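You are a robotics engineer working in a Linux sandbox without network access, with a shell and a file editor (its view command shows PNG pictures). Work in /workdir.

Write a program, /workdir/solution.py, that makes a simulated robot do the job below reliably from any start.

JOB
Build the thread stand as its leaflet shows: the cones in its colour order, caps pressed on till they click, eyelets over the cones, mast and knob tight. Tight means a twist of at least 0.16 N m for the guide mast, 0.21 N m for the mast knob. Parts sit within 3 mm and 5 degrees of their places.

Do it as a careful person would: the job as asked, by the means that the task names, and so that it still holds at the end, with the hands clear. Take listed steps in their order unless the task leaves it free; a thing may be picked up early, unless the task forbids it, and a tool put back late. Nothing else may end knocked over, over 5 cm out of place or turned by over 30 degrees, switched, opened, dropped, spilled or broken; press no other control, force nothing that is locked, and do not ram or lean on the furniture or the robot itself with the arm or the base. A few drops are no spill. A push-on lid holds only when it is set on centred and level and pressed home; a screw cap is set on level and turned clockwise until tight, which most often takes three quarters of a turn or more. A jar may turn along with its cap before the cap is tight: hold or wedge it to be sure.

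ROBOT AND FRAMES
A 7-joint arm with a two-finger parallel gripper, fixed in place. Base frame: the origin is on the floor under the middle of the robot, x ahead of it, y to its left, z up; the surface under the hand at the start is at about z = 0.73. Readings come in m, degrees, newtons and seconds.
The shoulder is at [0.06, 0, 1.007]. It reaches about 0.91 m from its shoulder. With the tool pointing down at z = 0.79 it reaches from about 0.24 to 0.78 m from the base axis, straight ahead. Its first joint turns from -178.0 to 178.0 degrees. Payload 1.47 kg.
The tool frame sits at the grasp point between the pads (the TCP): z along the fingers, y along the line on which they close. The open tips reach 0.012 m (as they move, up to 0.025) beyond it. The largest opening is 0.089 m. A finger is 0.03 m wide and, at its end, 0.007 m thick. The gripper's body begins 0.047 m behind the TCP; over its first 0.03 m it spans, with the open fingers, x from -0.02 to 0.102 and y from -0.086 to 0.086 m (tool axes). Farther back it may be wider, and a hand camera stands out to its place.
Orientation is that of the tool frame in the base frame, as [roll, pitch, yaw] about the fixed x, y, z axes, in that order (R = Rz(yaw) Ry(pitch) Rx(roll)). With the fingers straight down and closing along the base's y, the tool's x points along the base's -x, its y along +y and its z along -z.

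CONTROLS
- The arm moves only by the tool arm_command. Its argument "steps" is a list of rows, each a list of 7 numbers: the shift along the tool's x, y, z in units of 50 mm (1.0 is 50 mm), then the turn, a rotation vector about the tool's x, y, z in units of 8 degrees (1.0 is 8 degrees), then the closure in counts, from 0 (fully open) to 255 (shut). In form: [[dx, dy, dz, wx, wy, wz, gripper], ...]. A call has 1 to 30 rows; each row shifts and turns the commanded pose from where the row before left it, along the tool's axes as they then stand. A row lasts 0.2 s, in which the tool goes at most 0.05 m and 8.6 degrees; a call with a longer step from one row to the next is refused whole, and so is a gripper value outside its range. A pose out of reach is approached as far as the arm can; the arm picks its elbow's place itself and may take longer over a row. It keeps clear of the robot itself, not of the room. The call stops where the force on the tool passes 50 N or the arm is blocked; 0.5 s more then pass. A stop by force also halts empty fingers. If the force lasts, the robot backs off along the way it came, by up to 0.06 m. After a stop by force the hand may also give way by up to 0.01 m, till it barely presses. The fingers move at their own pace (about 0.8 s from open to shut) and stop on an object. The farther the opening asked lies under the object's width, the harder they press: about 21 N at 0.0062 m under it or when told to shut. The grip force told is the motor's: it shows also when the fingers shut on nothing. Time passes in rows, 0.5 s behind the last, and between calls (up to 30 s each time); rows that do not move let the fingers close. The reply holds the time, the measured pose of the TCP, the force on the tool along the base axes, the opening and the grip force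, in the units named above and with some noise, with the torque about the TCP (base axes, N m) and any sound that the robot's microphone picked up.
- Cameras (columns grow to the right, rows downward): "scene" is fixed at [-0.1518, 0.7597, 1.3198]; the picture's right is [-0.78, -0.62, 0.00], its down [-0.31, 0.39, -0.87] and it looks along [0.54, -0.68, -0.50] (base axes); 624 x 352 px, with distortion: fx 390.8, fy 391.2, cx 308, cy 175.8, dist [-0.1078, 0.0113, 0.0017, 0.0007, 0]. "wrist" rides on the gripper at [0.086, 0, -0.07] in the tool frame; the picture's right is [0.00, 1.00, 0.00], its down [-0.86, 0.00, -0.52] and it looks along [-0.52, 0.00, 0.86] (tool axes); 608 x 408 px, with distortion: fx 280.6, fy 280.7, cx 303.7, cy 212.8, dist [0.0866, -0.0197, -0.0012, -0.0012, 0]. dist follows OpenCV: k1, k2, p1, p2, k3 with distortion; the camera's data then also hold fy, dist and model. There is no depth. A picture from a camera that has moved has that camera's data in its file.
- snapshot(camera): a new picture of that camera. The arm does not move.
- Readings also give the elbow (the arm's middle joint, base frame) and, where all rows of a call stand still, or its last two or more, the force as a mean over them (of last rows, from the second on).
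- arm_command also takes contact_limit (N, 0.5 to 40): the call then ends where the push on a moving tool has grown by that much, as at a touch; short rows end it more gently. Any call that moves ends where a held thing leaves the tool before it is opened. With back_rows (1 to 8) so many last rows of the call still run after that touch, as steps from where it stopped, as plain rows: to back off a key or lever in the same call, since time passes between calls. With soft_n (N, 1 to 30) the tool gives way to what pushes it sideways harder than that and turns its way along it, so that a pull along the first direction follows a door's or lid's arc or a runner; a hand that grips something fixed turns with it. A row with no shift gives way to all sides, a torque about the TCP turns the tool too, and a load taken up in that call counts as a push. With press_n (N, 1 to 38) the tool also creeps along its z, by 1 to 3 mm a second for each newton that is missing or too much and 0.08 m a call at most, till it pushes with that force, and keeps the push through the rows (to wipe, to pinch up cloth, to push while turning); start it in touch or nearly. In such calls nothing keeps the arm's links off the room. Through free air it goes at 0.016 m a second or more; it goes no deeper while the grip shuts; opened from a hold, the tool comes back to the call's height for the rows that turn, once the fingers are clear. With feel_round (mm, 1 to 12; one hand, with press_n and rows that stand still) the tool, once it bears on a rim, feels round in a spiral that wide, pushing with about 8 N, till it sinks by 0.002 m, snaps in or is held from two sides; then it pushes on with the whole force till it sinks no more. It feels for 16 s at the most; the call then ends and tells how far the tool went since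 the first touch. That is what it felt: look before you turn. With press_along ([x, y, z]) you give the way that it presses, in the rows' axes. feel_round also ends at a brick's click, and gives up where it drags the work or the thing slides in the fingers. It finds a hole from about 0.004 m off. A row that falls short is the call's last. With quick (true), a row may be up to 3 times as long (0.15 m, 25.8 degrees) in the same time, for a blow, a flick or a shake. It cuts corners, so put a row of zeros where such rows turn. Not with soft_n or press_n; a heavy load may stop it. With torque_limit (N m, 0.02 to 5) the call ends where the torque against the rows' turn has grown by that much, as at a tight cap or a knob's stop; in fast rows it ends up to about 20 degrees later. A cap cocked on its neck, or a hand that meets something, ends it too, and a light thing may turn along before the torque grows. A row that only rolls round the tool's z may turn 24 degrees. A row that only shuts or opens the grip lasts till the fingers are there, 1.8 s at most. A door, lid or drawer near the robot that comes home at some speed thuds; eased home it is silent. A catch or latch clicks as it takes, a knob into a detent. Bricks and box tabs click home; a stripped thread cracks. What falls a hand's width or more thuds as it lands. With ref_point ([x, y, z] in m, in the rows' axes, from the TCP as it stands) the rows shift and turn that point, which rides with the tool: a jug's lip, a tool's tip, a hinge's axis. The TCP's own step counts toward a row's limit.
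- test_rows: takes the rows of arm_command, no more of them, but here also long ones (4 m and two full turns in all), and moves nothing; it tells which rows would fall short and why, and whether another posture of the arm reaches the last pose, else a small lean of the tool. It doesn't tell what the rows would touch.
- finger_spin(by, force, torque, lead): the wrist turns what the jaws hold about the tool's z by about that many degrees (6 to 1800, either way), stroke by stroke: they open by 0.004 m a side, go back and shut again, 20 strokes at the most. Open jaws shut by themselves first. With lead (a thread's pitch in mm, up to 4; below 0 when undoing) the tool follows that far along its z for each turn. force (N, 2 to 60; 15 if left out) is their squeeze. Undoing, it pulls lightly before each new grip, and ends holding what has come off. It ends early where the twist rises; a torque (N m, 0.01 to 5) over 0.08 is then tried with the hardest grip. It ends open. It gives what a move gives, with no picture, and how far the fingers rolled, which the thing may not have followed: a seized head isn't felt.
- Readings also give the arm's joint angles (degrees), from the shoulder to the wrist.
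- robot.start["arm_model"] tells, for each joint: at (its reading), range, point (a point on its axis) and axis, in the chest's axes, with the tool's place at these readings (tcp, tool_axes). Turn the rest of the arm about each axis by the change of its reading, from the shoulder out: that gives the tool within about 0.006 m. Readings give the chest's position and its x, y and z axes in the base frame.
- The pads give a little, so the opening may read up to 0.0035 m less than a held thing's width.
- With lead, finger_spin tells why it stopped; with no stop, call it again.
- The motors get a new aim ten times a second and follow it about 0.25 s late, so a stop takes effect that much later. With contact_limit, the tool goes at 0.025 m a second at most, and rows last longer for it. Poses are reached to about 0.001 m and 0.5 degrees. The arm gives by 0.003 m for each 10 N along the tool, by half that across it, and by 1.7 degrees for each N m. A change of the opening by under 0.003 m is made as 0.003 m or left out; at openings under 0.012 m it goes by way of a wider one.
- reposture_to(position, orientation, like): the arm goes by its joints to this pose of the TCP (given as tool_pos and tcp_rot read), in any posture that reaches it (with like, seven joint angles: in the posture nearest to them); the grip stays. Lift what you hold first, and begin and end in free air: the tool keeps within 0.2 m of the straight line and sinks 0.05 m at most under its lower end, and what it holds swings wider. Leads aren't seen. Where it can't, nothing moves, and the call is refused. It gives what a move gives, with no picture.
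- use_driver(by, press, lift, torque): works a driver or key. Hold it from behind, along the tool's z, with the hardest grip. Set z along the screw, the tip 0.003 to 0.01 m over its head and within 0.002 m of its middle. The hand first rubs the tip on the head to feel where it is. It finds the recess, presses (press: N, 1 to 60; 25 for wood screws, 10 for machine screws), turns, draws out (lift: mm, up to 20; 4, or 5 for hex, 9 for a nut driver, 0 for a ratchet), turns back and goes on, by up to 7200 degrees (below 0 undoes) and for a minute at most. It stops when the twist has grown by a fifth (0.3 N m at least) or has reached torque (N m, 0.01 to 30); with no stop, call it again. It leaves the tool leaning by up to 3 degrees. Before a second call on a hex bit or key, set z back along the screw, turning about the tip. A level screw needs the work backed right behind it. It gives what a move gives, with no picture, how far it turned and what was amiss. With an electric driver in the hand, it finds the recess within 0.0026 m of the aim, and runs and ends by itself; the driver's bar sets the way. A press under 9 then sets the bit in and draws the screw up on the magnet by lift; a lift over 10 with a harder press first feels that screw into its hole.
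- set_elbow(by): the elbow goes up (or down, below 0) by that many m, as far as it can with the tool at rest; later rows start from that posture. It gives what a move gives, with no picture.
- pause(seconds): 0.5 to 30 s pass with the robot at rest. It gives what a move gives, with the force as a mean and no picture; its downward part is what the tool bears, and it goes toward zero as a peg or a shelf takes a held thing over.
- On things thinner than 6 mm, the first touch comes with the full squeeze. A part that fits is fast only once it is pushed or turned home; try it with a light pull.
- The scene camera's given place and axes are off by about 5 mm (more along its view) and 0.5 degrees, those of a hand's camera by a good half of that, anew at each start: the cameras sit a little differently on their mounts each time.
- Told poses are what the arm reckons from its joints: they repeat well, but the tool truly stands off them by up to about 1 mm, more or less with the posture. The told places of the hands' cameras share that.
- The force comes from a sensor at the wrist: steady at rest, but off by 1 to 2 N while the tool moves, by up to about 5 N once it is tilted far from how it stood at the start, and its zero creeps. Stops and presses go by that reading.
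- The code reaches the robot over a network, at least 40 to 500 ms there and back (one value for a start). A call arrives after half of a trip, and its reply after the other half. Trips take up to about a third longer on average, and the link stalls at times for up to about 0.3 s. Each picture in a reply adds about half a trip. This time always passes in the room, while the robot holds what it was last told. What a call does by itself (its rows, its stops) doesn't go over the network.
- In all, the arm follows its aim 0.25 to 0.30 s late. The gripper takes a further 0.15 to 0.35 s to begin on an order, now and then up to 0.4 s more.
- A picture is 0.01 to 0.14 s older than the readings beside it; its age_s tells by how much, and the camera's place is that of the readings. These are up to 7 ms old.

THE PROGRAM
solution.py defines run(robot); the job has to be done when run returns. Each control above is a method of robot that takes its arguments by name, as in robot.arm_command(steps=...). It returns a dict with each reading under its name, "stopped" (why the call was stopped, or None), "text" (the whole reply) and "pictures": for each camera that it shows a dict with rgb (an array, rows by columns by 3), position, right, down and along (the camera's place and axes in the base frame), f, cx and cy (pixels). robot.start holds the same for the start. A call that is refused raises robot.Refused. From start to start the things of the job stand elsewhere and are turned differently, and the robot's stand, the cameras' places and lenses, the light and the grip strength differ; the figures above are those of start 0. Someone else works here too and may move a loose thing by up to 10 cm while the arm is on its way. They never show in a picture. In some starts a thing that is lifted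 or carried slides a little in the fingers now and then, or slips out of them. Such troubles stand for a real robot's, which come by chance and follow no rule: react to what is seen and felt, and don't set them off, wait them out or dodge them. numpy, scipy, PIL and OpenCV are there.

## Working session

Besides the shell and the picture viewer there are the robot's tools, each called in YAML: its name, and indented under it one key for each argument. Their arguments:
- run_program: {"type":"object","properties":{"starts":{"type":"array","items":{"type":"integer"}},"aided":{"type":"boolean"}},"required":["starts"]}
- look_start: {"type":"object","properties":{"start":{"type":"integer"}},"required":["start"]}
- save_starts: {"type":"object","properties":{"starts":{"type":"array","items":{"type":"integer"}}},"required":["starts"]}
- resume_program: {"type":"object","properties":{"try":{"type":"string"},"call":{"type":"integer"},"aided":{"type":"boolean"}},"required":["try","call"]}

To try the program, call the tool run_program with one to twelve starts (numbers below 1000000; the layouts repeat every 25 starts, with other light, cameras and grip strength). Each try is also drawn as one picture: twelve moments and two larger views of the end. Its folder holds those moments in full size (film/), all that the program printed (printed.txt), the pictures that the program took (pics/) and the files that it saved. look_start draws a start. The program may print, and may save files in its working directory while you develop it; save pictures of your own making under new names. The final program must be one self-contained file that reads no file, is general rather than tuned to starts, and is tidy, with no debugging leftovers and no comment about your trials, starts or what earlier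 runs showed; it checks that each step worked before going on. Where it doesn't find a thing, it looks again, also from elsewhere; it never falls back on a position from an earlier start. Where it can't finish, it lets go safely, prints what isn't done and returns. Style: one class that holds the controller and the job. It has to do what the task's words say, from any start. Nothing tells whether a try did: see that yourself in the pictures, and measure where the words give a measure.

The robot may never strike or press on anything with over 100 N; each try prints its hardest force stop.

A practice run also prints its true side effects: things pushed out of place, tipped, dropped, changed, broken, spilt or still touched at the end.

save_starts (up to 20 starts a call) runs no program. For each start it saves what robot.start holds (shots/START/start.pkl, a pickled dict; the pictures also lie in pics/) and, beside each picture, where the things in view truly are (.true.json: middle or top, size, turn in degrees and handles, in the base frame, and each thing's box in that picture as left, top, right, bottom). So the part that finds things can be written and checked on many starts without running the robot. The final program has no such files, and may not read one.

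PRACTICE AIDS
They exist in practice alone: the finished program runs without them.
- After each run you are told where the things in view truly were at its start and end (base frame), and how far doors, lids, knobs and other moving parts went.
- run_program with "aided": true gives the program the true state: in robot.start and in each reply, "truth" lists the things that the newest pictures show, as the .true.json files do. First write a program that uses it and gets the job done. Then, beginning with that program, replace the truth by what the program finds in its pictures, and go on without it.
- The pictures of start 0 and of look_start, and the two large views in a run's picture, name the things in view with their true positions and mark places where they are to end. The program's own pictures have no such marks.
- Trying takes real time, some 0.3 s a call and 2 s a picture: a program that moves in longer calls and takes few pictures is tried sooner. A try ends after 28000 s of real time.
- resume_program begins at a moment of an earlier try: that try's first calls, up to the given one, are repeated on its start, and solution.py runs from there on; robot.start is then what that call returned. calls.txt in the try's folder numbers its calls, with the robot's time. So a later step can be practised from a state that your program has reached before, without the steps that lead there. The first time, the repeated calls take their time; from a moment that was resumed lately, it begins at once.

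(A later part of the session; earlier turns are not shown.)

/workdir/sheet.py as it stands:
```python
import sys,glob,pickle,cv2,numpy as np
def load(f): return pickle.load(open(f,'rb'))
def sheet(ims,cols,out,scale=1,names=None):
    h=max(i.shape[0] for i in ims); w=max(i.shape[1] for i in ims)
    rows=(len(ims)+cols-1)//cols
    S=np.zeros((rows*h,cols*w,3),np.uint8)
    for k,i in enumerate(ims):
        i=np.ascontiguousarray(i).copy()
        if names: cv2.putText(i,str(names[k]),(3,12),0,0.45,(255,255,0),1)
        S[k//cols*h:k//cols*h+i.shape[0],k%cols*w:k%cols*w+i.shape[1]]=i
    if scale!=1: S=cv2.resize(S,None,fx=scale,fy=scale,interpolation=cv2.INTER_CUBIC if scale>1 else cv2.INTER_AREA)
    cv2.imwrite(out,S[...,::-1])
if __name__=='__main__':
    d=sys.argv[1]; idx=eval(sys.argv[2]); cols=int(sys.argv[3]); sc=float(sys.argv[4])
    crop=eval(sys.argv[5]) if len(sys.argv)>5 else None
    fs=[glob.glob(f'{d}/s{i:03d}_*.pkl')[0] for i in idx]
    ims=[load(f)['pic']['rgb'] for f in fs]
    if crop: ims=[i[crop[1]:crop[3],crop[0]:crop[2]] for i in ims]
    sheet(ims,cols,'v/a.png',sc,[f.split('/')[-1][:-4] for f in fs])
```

```bash
cd /workdir && cat src/b_vision.py
```

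```text
# ---------------------------------------------------------------- the hand

def fingertip(opening):
    """How far the fingers reach beyond the TCP."""
    return float(np.interp(opening, [28, 54, 70, 89], [23.5, 21.5, 17.5, 11.5]))


def finger_boxes(opening):
    tip, y = fingertip(opening), opening / 2
    knee = [np.interp(opening, [0, 28, 55, 89], v) for v in ([52, 65, 76, 88], [-40, -48, -55, -71])]
    boxes = [((-16, y, tip - 41), (16, y + 7, tip)), ((-10, y + 7, tip - 41), (10, y + 14, tip - 9)),
             ((-15, y, tip - 60), (15, y + 17, tip - 41))]
    for a, b in np.linspace((y + 17, tip - 43), knee, 5)[1:]:
        boxes.append(((-7, a - 12, b - 14), (7, a, b + 2)))
    return [(np.multiply(low, (1, side, 1)), np.multiply(high, (1, side, 1)))
            for low, high in boxes for side in (-1, 1)]


HAND_BODY = np.vstack([box_points(*box) for box in (
    ((-25, -53, -70), (25, 53, -47), 8), ((-31, -53, -110), (31, 53, -70), 10), ((-38, -53, -170), (40, 53, -110), 12),
    ((74, -14, -101), (109, 14, -66), 8), ((36, -6, -125), (76, 6, -100), 10), ((-59, -20, -123), (-34, 20, -83), 10),
    ((-50, -50, -220), (50, 50, -170), 16), ((-70, -70, -310), (70, 70, -220), 22))])


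def hand_points(opening):
    return np.vstack([HAND_BODY] + [box_points(low, high, 8) for low, high in finger_boxes(opening)])


# ---------------------------------------------------------------- pictures

def make_view(picture, tool, opening, mount):
    """A picture without its distortion, with the camera's pose and the pixels that the fingers leave free."""
    f, centre = picture['f'], np.array([picture['cx'], picture['cy']])
    lens = np.array([[f, 0, centre[0]], [0, picture.get('fy', f), centre[1]], [0, 0, 1]])
    ideal = np.array([[f, 0, centre[0]], [0, f, centre[1]], [0, 0, 1]])
    size = picture['rgb'].shape[1::-1]
    maps = cv2.initUndistortRectifyMap(lens, np.array(picture.get('dist', np.zeros(5)), float), None, ideal, size,
                                       cv2.CV_32FC1)
    rgb = cv2.remap(picture['rgb'].astype(np.float32), *maps, cv2.INTER_CUBIC, borderMode=cv2.BORDER_REPLICATE)
    logs = np.log(rgb[::4, ::4].reshape(-1, 3).clip(0) + 10)
    tints = logs - logs.mean(1, keepdims=True)
    greys = tints[(np.abs(tints).max(1) < 0.11) & (logs.mean(1) > 4.3)]
    if len(greys) > 300:
        rgb = (rgb + 10) * np.exp(-np.median(greys, 0)) - 10
    axes = Rotation.from_matrix(np.array([picture['right'], picture['down'], picture['along']]).T).as_matrix()
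    view = Record(rgb=rgb.clip(0, 255), f=f, centre=centre, told=(np.array(picture['position']) * 1000, axes),
                  tool=tool, layers={})
    remount(view, mount)
    view.free = ((maps[0] > 1) & (maps[0] < size[0] - 2) & (maps[1] > 1) & (maps[1] < size[1] - 2)).astype(np.uint8)
    for low, high in finger_boxes(opening):
        corners = project(view, placed(tool, box_points(low, high, 1000)))
        cv2.fillConvexPoly(view.free, cv2.convexHull(corners.astype(np.int32)), 0)
    view.free = cv2.erode(view.free, np.ones((5, 5), np.uint8), borderValue=0)
    return view


def remount(view, mount):
    view.eye, view.axes = compose(view.told, mount)


def project(view, points):
    q = (points - view.eye) @ view.axes
    return q[..., :2] / np.maximum(q[..., 2:], 1.0) * view.f + view.centre


def on_level(view, pixels, z):
    """Where the rays through these pixels meet the height z."""
    rays = np.c_[(pixels - view.centre) / view.f, np.ones(len(pixels))] @ view.axes.T
    return view.eye + rays * ((z - view.eye[2]) / np.minimum(rays[:, 2:], -1e-3))


def sample(image, pixels, how=cv2.INTER_LINEAR):
    flat = np.clip(pixels, -9, 4000).astype(np.float32).reshape(-1, 2)
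    rows = np.resize(flat, (len(flat) // 256 + 1, 256, 2))
    values = cv2.remap(image, rows, None, how).reshape(-1, *image.shape[2:])
    return values[:len(flat)].reshape(pixels.shape[:-1] + image.shape[2:])


def likeness(logs, paint):
    """How much log colours look like a paint; it falls by 1 or more at a clear edge of such a part."""
    if paint in ('white', 'steel'):
        return logs.min(-1) / 0.25
    rg, gb = logs[..., 0] - logs[..., 1], logs[..., 1] - logs[..., 2]
    if paint == 'grey':
        return -np.hypot(rg, gb) / 0.2
    a, b, least = HUES[paint]
    return np.clip((a * rg + b * gb - 1.5 * np.abs(b * rg - a * gb) - least) / 0.13, 0, 5)


def layer(view, paint):
    """The picture's log colours and its likeness to a paint, as four channels."""
    if paint not in view.layers:
        logs = np.log(cv2.GaussianBlur(view.rgb, (0, 0), 0.6) + 10)
        view.layers = {paint: np.dstack([logs, likeness(logs, paint)]).astype(np.float32)}
    return view.layers[paint]


def contour(shape, positions, rotations, eye):
    """The edges of a shape in many poses as seen from eye: points, outward normals across the line of
    sight, the length that each stands for (0 where hidden) and their kinds."""
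    eye = np.einsum('nji,nj->ni', rotations, eye - positions)[:, None]
    marks = shape.marks
    sight = unit(eye - marks[:, :3])
    across = np.cross(marks[:, 3:6], sight)
    points = np.broadcast_to(marks[:, :3], sight.shape)
    normals = unit(across) * np.sign(np.sum(across * marks[:, 6:9], -1, keepdims=True))
    facing = np.sum(sight * marks[:, 9:12], -1)
    lengths = marks[:, 12] * np.linalg.norm(across, axis=-1) * np.clip(facing * 5 - 0.5, 0, 1)
    kinds = marks[:, 13]
    if shape.profile:
        z, r, angle, wall, length, r0, z0, r1, z1 = shape.samples.T
        reach, rise = np.hypot(eye[..., 0], eye[..., 1]) + 1e-6, eye[..., 2] - z
        graze = (r - rise * z1 / np.maximum(r1, 1e-6)) / reach
        angle = np.where(wall > 0, angle * np.arccos(np.clip(graze, -1, 1)), angle)
        out, side = reach * np.cos(angle) - r, reach * np.sin(angle)
        seen = np.where(wall > 0, np.abs(graze) < 1, (r0 * out + z0 * rise) * (r1 * out + z1 * rise) < 0)
        for level, radius in shape.profile:
            t = (level - z) / np.where(np.abs(rise) < 1e-6, 1e-6, rise)
            seen &= (r + t * out) ** 2 + (t * side) ** 2 > (radius - 0.2) ** 2
        flat = np.hypot(out, rise) + 1e-6
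        sign = np.sign(rise * (r0 + r1) - out * (z0 + z1)) / flat
        shown = np.where(wall > 0, np.abs(side), flat) / np.hypot(flat, side)
        angle = angle + np.arctan2(eye[..., 1], eye[..., 0])
        cos, sin = np.cos(angle), np.sin(angle)
        points = np.hstack([points, np.stack([r * cos, r * sin, z + 0 * cos], -1)])
        normals = np.hstack([normals, np.stack([rise * cos, rise * sin, -out], -1) * sign[..., None]])
        lengths = np.hstack([lengths, length * shown * seen])
        kinds = np.r_[kinds, np.full(len(z), ANY if shape.paint == 'steel' else PAINT)]
    back = rotations.transpose(0, 2, 1)
    return points @ back + positions[:, None], normals @ back, lengths, kinds.astype(int)


def contrast(inner, outer, kinds):
    """How well the step between two samples of a layer fits each kind of edge, from -1 to 1."""
    step = inner - outer
    change = np.linalg.norm(step[..., :3], axis=-1) / 0.25
    ways = [step[..., 3], -step[..., 3], -step[..., :3].mean(-1) / 0.4, change, 1.5 - change / 1.5]
    return np.clip(np.choose(kinds, ways), -1, 1)


def match(shape, positions, rotations, views, gap=0.0):
    """For each pose, how much edge the pictures bear out (less what they lack), and how much is in view."""
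    support, total = np.zeros(len(positions)), np.zeros(len(positions))
    for view in views:
        rows = np.nonzero(np.abs(project(view, positions + rotations @ shape.middle) - view.centre).max(1) <
                          view.centre[0] + (100 if shape.profile else 1e9))[0]
        for part in np.array_split(rows, len(rows) // 2000 + 1) if len(rows) else ():
            points, normals, lengths, kinds = contour(shape, positions[part], rotations[part], view.eye)
            pose, mark = np.nonzero(lengths)
            points, normals = points[pose, mark], normals[pose, mark]
            shift = normals * np.maximum((points - view.eye) @ view.axes[:, 2:] * 1.5 / view.f, max(gap, shape.fuzz))
            inner, outer = project(view, points - shift), project(view, points + shift)
            weight = lengths[pose, mark] * sample(view.free, outer, cv2.INTER_NEAREST)
            image = layer(view, shape.paint)
            fit = contrast(sample(image, inner), sample(image, outer), kinds[mark])
            shown = np.bincount(pose, weight, len(part))
            support[part] += np.maximum(np.bincount(pose, weight * (fit - 0.35), len(part)), -0.1 * shown)
            total[part] += shown
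    return support, total


def quality(shape, pose, views):
    """The share of a part's edges that the two most telling pictures show; about 0.9 at its true pose."""
    scores = sorted((match(shape, pose[0][None], pose[1][None], [view]) for view in views), key=lambda s: -s[0][0])
    support, total = np.sum([score for score in scores if score[1][0] > 20][:2] or [[[0], [0]]], 0)[:, 0]
    return float(support / total + 0.35) if total else 0.0


def sharpness(shape, pose, views, masked=True):
    """How much of the outline lies within a pixel of an edge."""
    edges = [measure_edges(shape, pose, view, 2, masked)[2:] for view in views]
    offsets, weights = (np.concatenate(column) for column in zip(*edges))
    return float(np.sum(weights / (1 + offsets ** 2)) / (np.sum(weights) + 3))


def climb(shape, pose, views, spread, frame=np.eye(3), rounds=6, count=160):
    """Random search round a pose. The spread gives shifts and turns about the axes of frame."""
    random = np.random.default_rng(0)
    middles, rotations = placed(pose, shape.middle)[None], pose[1][None]
    for k in range(rounds):
        steps = random.normal(size=(count, 6)) * spread * 0.62 ** k
        steps[0] = 0
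        parents = np.arange(count) % len(middles)
        middles = middles[parents] + steps[:, :3] @ frame.T
        rotations = turned(steps[:, 3:] @ frame.T) @ rotations[parents]
        support, _ = match(shape, middles - rotations @ shape.middle, rotations, views, 2.5 * 0.7 ** k)
        best = np.argsort(-support)[:5]
        middles, rotations = middles[best], rotations[best]
    return middles[0] - rotations[0] @ shape.middle, rotations[0]


def measure_edges(shape, pose, view, reach, masked):
    """Finds each edge to a fraction of a pixel: points, normals (pixels per mm), offsets (pixels), weights."""
    points, normals, lengths, kinds = contour(shape, pose[0][None], pose[1][None], view.eye)
    pixels = project(view, points[0])
    keep = (lengths[0] > 0) & (kinds != PLAIN) & (np.abs(pixels - view.centre) < view.centre - 8).all(1)
    if masked:
        keep &= sample(view.free, pixels, cv2.INTER_NEAREST) > 0
    points, normals, lengths, kinds, pixels = points[0, keep], normals[0, keep], lengths[0, keep], kinds[keep], pixels[keep]
    if not keep.any():
        return points, normals, lengths, lengths
    scale = view.f / ((points - view.eye) @ view.axes[:, 2])
    tangents = unit(np.cross(normals, points - view.eye))
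    offsets = np.arange(-reach - 0.75, reach + 0.76, 0.25)
    steps = (offsets[:, None, None, None] * normals + np.array([-1.0, 0, 1])[:, None, None] * tangents) / scale[:, None]
    colours = sample(view.rgb, project(view, points + steps), cv2.INTER_CUBIC).mean(1).clip(0)
    logs = np.log(colours + 10)
    tones = np.dstack([logs, likeness(logs, shape.paint)])
    slope = np.linalg.norm(colours[4:] - colours[:-4], axis=-1)
    offsets = offsets[2:-2]
    merit = slope * (0.3 + 0.7 * (contrast(tones[:-4], tones[4:], kinds) > 0)) / (1 + (offsets[:, None] / reach) ** 2)
    peaks = (slope[1:-1] >= slope[2:]) & (slope[1:-1] > slope[:-2])
    k, n = (merit[1:-1] * peaks).argmax(0) + 1, np.arange(len(points))
    a, b, c = slope[k - 1, n], slope[k, n], slope[k + 1, n]
    found = offsets[k] + 0.125 * np.clip((a - c) / np.minimum(a - 2 * b + c, -1e-6), -2, 2)
    weights = peaks[k - 1, n] * np.clip(b / 15, 0, 1) ** 2 * np.clip(lengths * scale / 4, 0, 1)
    return points, normals * scale[:, None], found, weights


def refine(shape, pose, views, slack, frame=np.eye(3), prior=None, mount=None, masked=True, reaches=(3, 2, 1.5, 1.5)):
    """Least-squares fit of a pose to the edges in the pictures. The slack tells how far it may lie off the
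    prior, in shifts and turns about the axes of frame. Given the camera's mount, it fits that as well."""
    prior = prior or pose
    slack = np.r_[slack, 0.15, [4.0] * 3 + [0.5] * 3 if mount else [1e-4] * 6]
    swell = 0.0
    for reach in reaches:
        middle, rows, misses, weights = placed(pose, shape.middle), [], [], []
        for view in views:
            points, normals, found, weight = measure_edges(shape, pose, view, reach, masked)
            rows.append(np.c_[normals @ frame, np.radians(np.cross(points - middle, normals) @ frame),
                              np.ones(len(points)), -normals @ view.axes,
                              -np.radians(np.cross(points - view.eye, normals) @ view.axes)])
            misses.append(found - swell)
            weights.append(weight)
        rows, misses, weights = np.vstack(rows), np.concatenate(misses), np.concatenate(weights)
        off = np.r_[(middle - placed(prior, shape.middle)) @ frame,
                    Rotation.from_matrix(pose[1] @ prior[1].T).as_rotvec(degrees=True) @ frame, swell,
                    np.r_[mount[0], Rotation.from_matrix(mount[1]).as_rotvec(degrees=True)] if mount else np.zeros(6)]
        step = np.zeros(13)
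        for width in (reach, reach / 2, reach / 3, reach / 4):
            trust = rows.T * weights / (1 + ((misses - rows @ step) / width) ** 2) / 0.7 ** 2
            step = np.linalg.solve(trust @ rows + np.diag(slack ** -2), trust @ misses - off / slack ** 2)
        rotation = turned(frame @ step[3:6]) @ pose[1]
        pose = middle + frame @ step[:3] - rotation @ shape.middle, rotation
        swell += step[6]
        if mount:
            mount = compose(mount, (step[7:10], turned(step[10:])))
            for view in views:
                remount(view, mount)
    return (pose, mount) if mount else pose


def dark_dots(view, z, diameter):
    """Pixels of the round dark spots of this size at the height z."""
    logs = np.log(cv2.GaussianBlur(view.rgb.mean(2), (0, 0), 0.8) + 10)
    around = cv2.morphologyEx(logs, cv2.MORPH_CLOSE, np.ones((41, 41), np.uint8))
    count, labels, stats, pixels = cv2.connectedComponentsWithStats(((around - logs > 0.6) * view.free).astype(np.uint8))
    dots = []
    for k in range(1, count):
        if stats[k, 4] > 8:
            left, top, width, height = stats[k, :4]
            outline = on_level(view, np.argwhere(labels[top:top + height, left:left + width] == k)[:, ::-1] + [left, top], z)
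            sizes = 4 * np.sqrt(np.linalg.eigvalsh(np.cov(outline[:, :2].T)).clip(0))
            if np.all(np.abs(sizes / diameter - 1) < 0.35):
                dots.append(pixels[k])
    return np.reshape(dots, (-1, 2))


def straight_lines(view, z):
    """The long straight edges in a picture, as pairs of points at the height z."""
    lines = cv2.createLineSegmentDetector().detect(view.rgb.mean(2).astype(np.uint8))[0]
    if lines is None:
        return np.zeros((0, 2, 3))
    lines = lines.reshape(-1, 2, 2)
    lines = lines[sample(view.free, lines.mean(1), cv2.INTER_NEAREST) > 0]
    ends = on_level(view, lines.reshape(-1, 2), z).reshape(-1, 2, 3)
    return ends[np.abs(np.linalg.norm(ends[:, 1] - ends[:, 0], axis=1) - 110) < 80]


# ---------------------------------------------------------------- height maps

MAP_CELL = 2.0
MAP_CORNER = np.array([-400.0, -1000.0])
MAP_SIZE = (760, 1000)


def cells(points):
    index = np.rint((points[..., :2] - MAP_CORNER) / MAP_CELL).astype(int)
    return index[..., 0].clip(0, MAP_SIZE[0] - 1), index[..., 1].clip(0, MAP_SIZE[1] - 1)


def raised(heights, *clouds):
    """A copy of a height map with these points added."""
    heights = heights.copy()
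    for points in clouds:
        np.maximum.at(heights, cells(points), points[:, 2].astype(np.float32))
    return heights


def widened(heights, reach):
    size = 2 * int(round(reach / MAP_CELL)) + 1
    return cv2.dilate(heights, cv2.getStructuringElement(cv2.MORPH_ELLIPSE, (size, size)))


def facing(axes):
    """Rotations that take z to each of these axes by the shortest way."""
    across = np.cross(UP, axes) + [1e-9, 0, 0]
    return turned(across / np.linalg.norm(across, axis=-1, keepdims=True) * angle_between(UP, axes)[..., None])


def level_axes(angles):
    return np.c_[np.cos(np.radians(angles)), np.sin(np.radians(angles)), 0 * np.asarray(angles)]


def lay_down(shape, spots, axes, ground):
    """Poses of a long part that lies over these spots along these level axes, leaning as the ground has it."""
    along = np.linspace(-0.5, 0.5, 13) * shape.length
    z, r = np.array(shape.profile).T
    under = ground[cells(spots[:, None] + along[:, None] * axes[:, None])] + np.interp(along + shape.length / 2, z, r)
    slopes = np.tan(np.radians(np.arange(-24, 25, 3)))
    heights = (under[:, None] - slopes[:, None] * along).max(2) + 1e-3 * np.abs(slopes)
    axes = unit(axes + slopes[heights.argmin(1)][:, None] * UP)
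    return np.c_[spots[:, :2], heights.min(1)] - axes * shape.length / 2, facing(axes)


def resting_axes(kind, step):
    """The directions of the axis of a part that lies on its side on level ground."""
    slope = {'seat': -0.72, **dict.fromkeys(COLOURS, -0.096)}.get(kind, 0.0)
    return unit(level_axes(np.arange(0, 360, step)) + UP * slope)


def every(middles, rotations, shape):
    """Each of these rotations with the part's middle at each of these places."""
    middles, rotations = np.repeat(middles, len(rotations), 0), np.tile(rotations, (len(middles), 1, 1))
    return middles - rotations @ shape.middle, rotations


def depth_below_middle(shape, rotation):
    return -float(((shape.sparse - shape.middle) @ rotation[2]).min())


def guesses(kind, views, spots, ground):
    """Families of poses in which a part could be resting on these spots, by what the pictures show."""
    shape = SHAPES[kind]
    masks = []
    for view in views:
        tone = layer(view, shape.paint)[..., 3]
        if shape.paint == 'white':
            pixels = project(view, spots)
            shown = sample(tone, pixels)[sample(view.free, pixels, cv2.INTER_NEAREST) > 0]
            tone = tone - (np.median(shown) if len(shown) else 0.0)
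        mask = ((tone > 0.6) * view.free).astype(np.uint8)
        if kind == 'guide':
            mask[:] = 0
            for pixel in dark_dots(view, np.median(spots[:, 2]) + 32, 12.6):
                cv2.circle(mask, np.rint(pixel).astype(int).tolist(), 3, 1, -1)
        masks.append(cv2.dilate(mask, np.ones((17, 17) if kind in COLOURS else (3, 3), np.uint8)))

    def shown(points):
        votes = sum(sample(mask, project(view, points), cv2.INTER_NEAREST).astype(int) for mask, view in zip(masks, views))
        return points[votes >= (2 if len(views) > 2 else 1)]

    if shape.paint == 'steel':
        return [every(spots + shape.middle, np.eye(3)[None], shape)]
    if kind == 'guide':
        tops = np.vstack([shown(spots + UP * lift) for lift in (20, 32)])
        return [every(tops - shape.middle, turned(np.arange(0, 360, 4)[:, None] * UP), shape)]
    standing = shown(spots + shape.middle)
    sides = facing(resting_axes(kind, 15 if kind in COLOURS else 30))
    lying = shown(spots + UP * depth_below_middle(shape, sides[0]))[::3 if shape.radius > 20 else 1]
    sideways = every(lying, sides, shape)
    if kind in COLOURS:
        sideways = lay_down(shape, np.repeat(lying, len(sides), 0), unit(sideways[1][:, :, 2] * [1, 1, 0]), ground)
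    return [every(standing, np.eye(3)[None], shape), every(standing, facing(-UP[None]), shape), sideways]


def fallen_rods(kind, views, level, ground, allowed):
    """Poses of a steel part that lies along one of the straight edges in the pictures."""
    ends = np.vstack([straight_lines(view, level) for view in views])
    ends = ends[allowed(ends.mean(1))]
    along = unit(ends[:, 1] - ends[:, 0])
    steps = np.stack(np.meshgrid(np.arange(-60, 61, 12), np.arange(-12, 13, 4)), -1).reshape(-1, 2)
    middles = (ends.mean(1)[:, None] + steps @ np.stack([along, np.cross(UP, along)], 1)).reshape(-1, 3)
    return [lay_down(SHAPES[kind], middles, np.repeat(along, len(steps), 0) * way, ground)
            for way in ((1, -1) if kind == 'mast' else (1,))]


def separation(shape, a, b):
    """How far apart two poses put the ends of a part, taken either way round."""
    ends = [placed(pose, [UP * 0, UP * shape.length]) for pose in (a, b)]
    return min(np.linalg.norm(ends[0] - other, axis=1).max() for other in (ends[1], ends[1][::-1]))


def overlap(shape, pose, other_shape, other_pose):
    """Whether a part would run into another one."""
    core = placed(pose, np.linspace(0.1, 0.9, 3 + int(shape.length / 8))[:, None] * UP * shape.length)
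    other = np.vstack([other_shape.sparse, np.linspace(0, 1, 20)[:, None] * UP * other_shape.length])
    return np.linalg.norm(placed(inverse(other_pose), core)[:, None] - other, axis=-1).min() < 6.5


def search(shape, views, families, wanted, taken, earlier=()):
    """The best matches among the guessed poses that leave room for the parts taken and for each other.
    What the earlier pictures show as well belongs to the surroundings."""
    found, doubt = [], 6 * shape.radius + shape.length
    for positions, rotations in families:
        support, total = match(shape, positions, rotations, views, 2.5)
        support /= total + doubt
        order = np.argsort(-support)[:3000]
        if earlier:
            before, seen = match(shape, positions[order], rotations[order], earlier, 2.5)
            support[order] -= (before / (seen + 20) + 0.1).clip(0)
            order = order[np.argsort(-support[order])]
        tried = []
        for k in order[support[order] > 0][:600]:
            pose = positions[k], rotations[k]
            if len(tried) >= 2 * wanted + 3:
                break
            if any(np.linalg.norm(placed(pose, shape.middle) - middle) < 10 + shape.radius / 2 and
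                   np.sum(pose[1] * rotation) > 2.4 for middle, rotation in tried):
                continue
            if not any(overlap(shape, pose, *other) for other in taken):
                tried.append((placed(pose, shape.middle), pose[1]))
                swing = min(15.0, 300 / np.ptp(shape.sparse, axis=0).max())
                lean = swing * (0.5 if abs(pose[1][2, 2]) < 0.9 or shape.length < 30 else 0.0)
                pose = climb(shape, pose, views, [3, 3, 1.5, lean, lean, swing], rounds=5, count=100)
                grade = quality(shape, pose, views)
                if grade > 0.5 and (not earlier or quality(shape, pose, earlier) < grade - 0.2):
                    merit, shown = match(shape, pose[0][None], pose[1][None], views)
                    found.append((merit[0] / (shown[0] + doubt), pose))
    poses = []
    for _, pose in sorted(found, key=lambda item: -item[0]):
        if len(poses) < wanted and not any(overlap(shape, pose, shape, other) for other in poses):
            poses.append(pose)
    return poses


def settle(kind, pose, views, floor):
    """The exact pose of a part from close pictures. It rests flat unless leaning fits them clearly better."""
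    shape = SHAPES[kind]
    swing = min(14.0, 300 / np.ptp(shape.sparse, axis=0).max())
    free = refine(shape, climb(shape, pose, views, [1.5, 1.5, 1.5, swing, swing, swing]), views, [3, 3, 3] + [swing] * 3)
    axis = free[1][:, 2]
    options = np.vstack([UP, -UP, resting_axes(kind, 1)])
    rotation = free[1] if angle_between(axis, options).min() < 1e-3 else \
        turned(unit(np.cross(axis, options[np.argmax(options @ axis)])) * angle_between(axis, options).min()) @ free[1]
    middle = placed(free, shape.middle)
    under = floor[cells(placed(free, shape.sparse))]
    middle[2] = floor[cells(middle)] + depth_below_middle(shape, rotation)
    flat = refine(shape, (middle - rotation @ shape.middle, rotation), views, [3, 3, 0.7, 0.05, 0.05, swing])
    lead = sharpness(shape, free, views) - sharpness(shape, flat, views)
    return free if lead > (0.03 if np.ptp(under) > 3 else 0.12) else flat
```

```bash
cd /workdir && cat tv.py t7.py t1.py dev.py
```

```text
import pickle,glob,sys,time,os,types
import numpy as np,cv2
np.set_printoptions(precision=2,suppress=True,linewidth=170)
for f in sorted(glob.glob('/workdir/src/*.py')): exec(compile(open(f).read(),f,'exec'))
from sheet import sheet
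I0=(np.zeros(3),np.eye(3))
def load(d,mount=I0):
    V=[]
    for f in sorted(glob.glob(d+'/s[0-9]*.pkl')):
        x=pickle.load(open(f,'rb')); r=x['r']
        if x['pic']['rgb'].shape[1]==624 and x['pic']['rgb'].shape[0]==352: continue
        tool=(np.array(r['tool_pos'])*1000,Rotation.from_euler('xyz',r['tcp_rot'],degrees=True).as_matrix())
        v=make_view(x['pic'],tool,r['opening']*1000,mount); v.name=f.split('/')[-1][:-4]; v.truth=x['truth']; V.append(v)
    return V
def draw(v,items,sc=2,crop=None):
    im=cv2.resize(v.rgb.astype(np.uint8),None,fx=sc,fy=sc,interpolation=cv2.INTER_CUBIC)
    for sh,p in items:
        P,N,L,K=contour(sh,p[0][None],p[1][None],v.eye)
        for u,l,k in zip(project(v,P[0]),L[0],K):
            if l>0 and np.abs(u).max()<2000: cv2.circle(im,tuple(np.round((u+0.5)*sc-0.5).astype(int).tolist()),1 if sc>1 else 0,[(0,255,0),(255,255,0),(255,0,255),(0,255,255)][k],-1)
    if crop is not None:
        c,r=crop; u=((project(v,c)+0.5)*sc).astype(int); im=cv2.copyMakeBorder(im,r,r,r,r,0); u=np.clip(u,0,np.array(im.shape[1::-1])-2*r); im=im[u[1]:u[1]+2*r,u[0]:u[0]+2*r]
    return im
def truebase(truth):
    g=[t for t in truth if t['name']=='thread guide'][0]; R=turned(UP*(g['yaw']+90))
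    return np.r_[np.array(g['centre'][:2])*1000,765]+R@[139.5,0,0],R
def mv(m): return np.r_[m[0],Rotation.from_matrix(m[1]).as_rotvec(degrees=True)]
from tv import *
M=pickle.load(open('mounts.pk','rb'))
ims=[]
for s in eval(sys.argv[1]):
    V=load(f'runs/009_start{s}',M[s][0])[:6]; b=M[s][1]; b=(b[0],turned(UP*heading(b[1][:,0])))
    t=time.time()
    ext=[]
    for a in (0,90,180,270):
        Ra=b[1]@turned(UP*a); d=np.arange(100,520.); sup,tot=match(MAT_EDGE,placed(b,[-55,0,-26])+d[:,None]*Ra[:,0],np.tile(Ra,(len(d),1,1)),V); sup=np.convolve(sup,[1,2,3,2,1],'same'); ext.append(d[sup.argmax()])
    ext=[ext[0]-55,ext[1],-55-ext[2],-ext[3]]; matpts=placed(b,box_points((ext[2],ext[3],-26),(ext[0],ext[1],-26),1.4))
    g=np.stack(np.meshgrid(np.arange(80,220,8),np.arange(-160,160,10),np.arange(-24,25,3)),-1).reshape(-1,3)
    P=placed(b,np.c_[g[:,:2],-35+0*g[:,0]]); R=turned(g[:,2:]*UP)@b[1]
    sup,tot=match(LEAFLET,P,R,V,5); k=sup.argmax(); lf=climb(LEAFLET,(P[k],R[k]),V,[5,5,0,0,0,2])
    print(s,'mat',np.array(ext),'leaf',mv(compose(inverse(b),lf))[[0,1,5]],'%.2f'%quality(LEAFLET,lf,V),'%.1fs'%(time.time()-t))
    floor=raised(np.full(MAP_SIZE,b[0][2]-35,np.float32),matpts,placed(b,PLATE.dense)); ground=raised(floor,placed(lf,LEAFLET.dense))
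    def allowed(P):
        q=placed(inverse(b),P); return (np.abs(q[:,0]+30)<215)&(np.abs(q[:,1])<520)&(ground[cells(P)]<b[0][2]+8)
    spots=placed(b,np.stack(np.meshgrid(np.arange(-240,180,4.),np.arange(-520,520,4.),0),-1).reshape(-1,3)); spots=spots[allowed(spots)]; spots[:,2]=floor[cells(spots)]
    taken=[]
    for kind,n in [(c,1) for c in COLOURS]+[('cap',4),('knob',1),('guide',1),('mast',1),('seat',4),('pin',4)]:
        t=time.time(); sh=SHAPES[kind]; F=guesses(kind,V,spots,ground); t1=time.time()-t
        ps=search(sh,V,F,n,taken); taken+=[(sh,p) for p in ps]
        out=[]
        for p in ps:
            T=[x for x in V[0].truth if kind in x['name'].split()]; mid=placed(p,sh.middle if kind!='guide' else [-27.5,0,10])
            x=min(T,key=lambda x:np.linalg.norm(np.array(x['centre'])*1000-mid)) if T else None
            e=mid-np.array(x['centre'])*1000 if x else mid*1000
            out.append('%s tilt %.0f/%s q%.2f'%(e.round(0) if np.abs(e).max()<30 else placed(inverse(b),mid).round(0),angle_between(UP,p[1][:,2]),x['tilt'] if np.abs(e).max()<30 else '?',quality(sh,p,V)))
        if len(ps)!=n or min(quality(sh,p,V) for p in ps)<0.75 or kind in('pin',): print('  ',kind,[len(f[0]) for f in F],'%.1f/%.1fs'%(t1,time.time()-t),' | '.join(out))
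    T=load(f'runs/009_start{s}',M[s][0])[11:]
    tt=[t for t in V[0].truth if ('seat' in t['name'] or 'cap' in t['name']) and t['tilt']>5][:2]
    for k,x in enumerate(tt):
        kind=x['name'].split()[-1]; sh=SHAPES[kind]; W=T[2*k:2*k+2]; c=np.array(x['centre'])*1000; t=time.time()
        sp=c+np.stack(np.meshgrid(np.arange(-24,25,3.),np.arange(-24,25,3.),0),-1).reshape(-1,3); sp[:,2]=floor[cells(sp)]
        ps=search(sh,W,guesses(kind,W,sp,ground),1,[])
        if not ps: print('   close',kind,'none'); continue
        p=settle(kind,ps[0],W,floor); print('   CLOSE',kind,(placed(p,sh.middle)-c).round(1),'tilt %.1f/%s'%(angle_between(UP,p[1][:,2]),x['tilt']),'q %.2f sh %.2f'%(quality(sh,p,W),sharpness(sh,p,W)),'%.1fs'%(time.time()-t))
        ims+=[draw(v,[(sh,p)],3,(c,100)) for v in W]
    if 0: ims+=[draw(V[i],taken+[(LEAFLET,lf)],1) for i in (2,3,4)]
sheet(ims,8,'v/a.png')
from tv import *
M={}
for s in (5,8,11,12,17,18,20,22):
    V=load(f'runs/009_start{s}')[:11]
    b0=truebase(V[0].truth)
    print(s,[len(dark_dots(v,765,12.2)) for v in V])
    for sub in (range(11),range(6),[0,1,2,3,4,5,8,9],[0,1,2,3,4,5,7,10],[1,3,5,7,8,9]):
        W=[V[i] for i in sub]; t=time.time()
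        for v in W: remount(v,I0)
        m=I0; b=b0
        b,m=refine(BASE,b,W,[20,20,2,.2,.2,5],mount=m,reaches=(8,6,4,3,2,1.5,1.5))
        print('  ',mv(m),mv(compose(inverse(b0),b)),'q %.2f'%quality(BASE,b,W),'%.1fs'%(time.time()-t))
        if len(W)==11: M[s]=m,b
pickle.dump(M,open('mounts.pk','wb'))
import numpy as np, json, os, pickle, time, builtins
from scipy.spatial.transform import Rotation as Rot
_log=open('log.txt','w')
def print(*a,**k):
    builtins.print(*a,file=_log,flush=True,**k)
def pose(r):
    return np.array(r['tool_pos']), Rot.from_euler('xyz', r['tcp_rot'], degrees=True).as_matrix()
def down(yaw, pitch=0):
    return (Rot.from_euler('z', yaw, degrees=True)*Rot.from_euler('y', pitch, degrees=True)).as_matrix() @ np.diag([-1,1,-1.])
def cnt(mm): return int(np.clip(round((88.9-mm)/0.349),0,255))
def f(v,k=1,n=1): return ' '.join('%.*f'%(n,x*k) for x in v)
class C:
    def __init__(s, robot):
        s.robot=robot; s.r=robot.start; s.g=0; s.n=0; s.p,s.R=pose(s.r); s.t0=time.time()
    def show(s,tag=''):
        r=s.r
        extra=[l[:70] for l in r['text'].split('\n') if l.split(':')[0] not in ('t','tool_pos','tcp_rot','contact_force','torque','opening','grip_force','joint angles','elbow','chest position','chest axes',"joints allow a turn about the tool's z of")]
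        if tag or r['stopped']: print(tag,'t%.0f/%.0f'%(r['t'],time.time()-s.t0),'p',f(r['tool_pos'],1000),'r',f(r['tcp_rot']),'F',f(r['contact_force']),'Tz',r['torque'][2],'o%.1f/%.0f'%(r['opening']*1000,r['grip_force']),'J3/7',f(r['joint angles'][2::4],1,0),*extra)
    def rows(s,p,R,step=0.045,p0=None,R0=None):
        if p0 is None: p0,R0=s.p,s.R
        rv=Rot.from_matrix(R0.T@R).as_rotvec()
        n=int(max(1,np.ceil(np.linalg.norm(p-p0)/step),np.ceil(np.degrees(np.linalg.norm(rv))/8)))
        rows=[];Rk=R0
        for k in range(n):
            rows.append(list(Rk.T@(np.array(p)-p0)/n/0.05)+list(np.degrees(rv)/n/8)+[s.g])
            Rk=Rk@Rot.from_rotvec(rv/n).as_matrix()
        return [[float(v) for v in r] for r in rows]
    def path(s,pts,step=0.045,tag='',**kw):
        rows=[];p0,R0=s.p,s.R
        for p,R in pts:
            p=np.array(p,float); R=R0 if R is None else R
            rows+=s.rows(p,R,step,p0,R0); p0,R0=p,R
        for i in range(0,len(rows),30):
            s.r=s.robot.arm_command(steps=rows[i:i+30],**kw)
        s.p,s.R=p0,R0
        if s.r['stopped']: s.p[2]=s.r['tool_pos'][2]
        elif np.linalg.norm(s.p-s.r['tool_pos'])>0.0015 and np.linalg.norm(s.r['contact_force'])<3: print('resync',f(s.r['tool_pos']-s.p,1000)); s.p=np.array(s.r['tool_pos'])
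        s.show(tag)
    def move(s,p,R=None,**kw): s.path([(p,R)],**kw)
    def z(s,z,**kw): s.move([s.p[0],s.p[1],z],**kw)
    def cmd(s,rows,tag='',**kw):
        s.r=s.robot.arm_command(steps=[[float(v) for v in r]+([s.g] if len(r)==6 else []) for r in rows],**kw); s.show(tag)
        if kw or np.abs([r[:6] for r in rows]).max()>0: s.p,s.R=pose(s.r)
        if 'press_n' in kw: s.p[2]-=s.r['contact_force'][2]*0.0003
    def grip(s,g,tag=''):
        s.g=g; s.cmd([[0]*6],tag)
    def snap(s,name='',cam='wrist'):
        r=s.robot.snapshot(camera=cam)
        pickle.dump(dict(pic=r['pictures'][cam],r={k:v for k,v in s.r.items() if k not in('pictures','truth')},truth=r.get('truth')),open('s%03d_%s.pkl'%(s.n,name),'wb')); s.n+=1
        return r
    def via(s,p,R,z=1.0,**kw):
        s.path([([s.p[0],s.p[1],max(z,s.p[2])],None),([p[0],p[1],max(z,p[2])],R),(p,R)],**kw)
```

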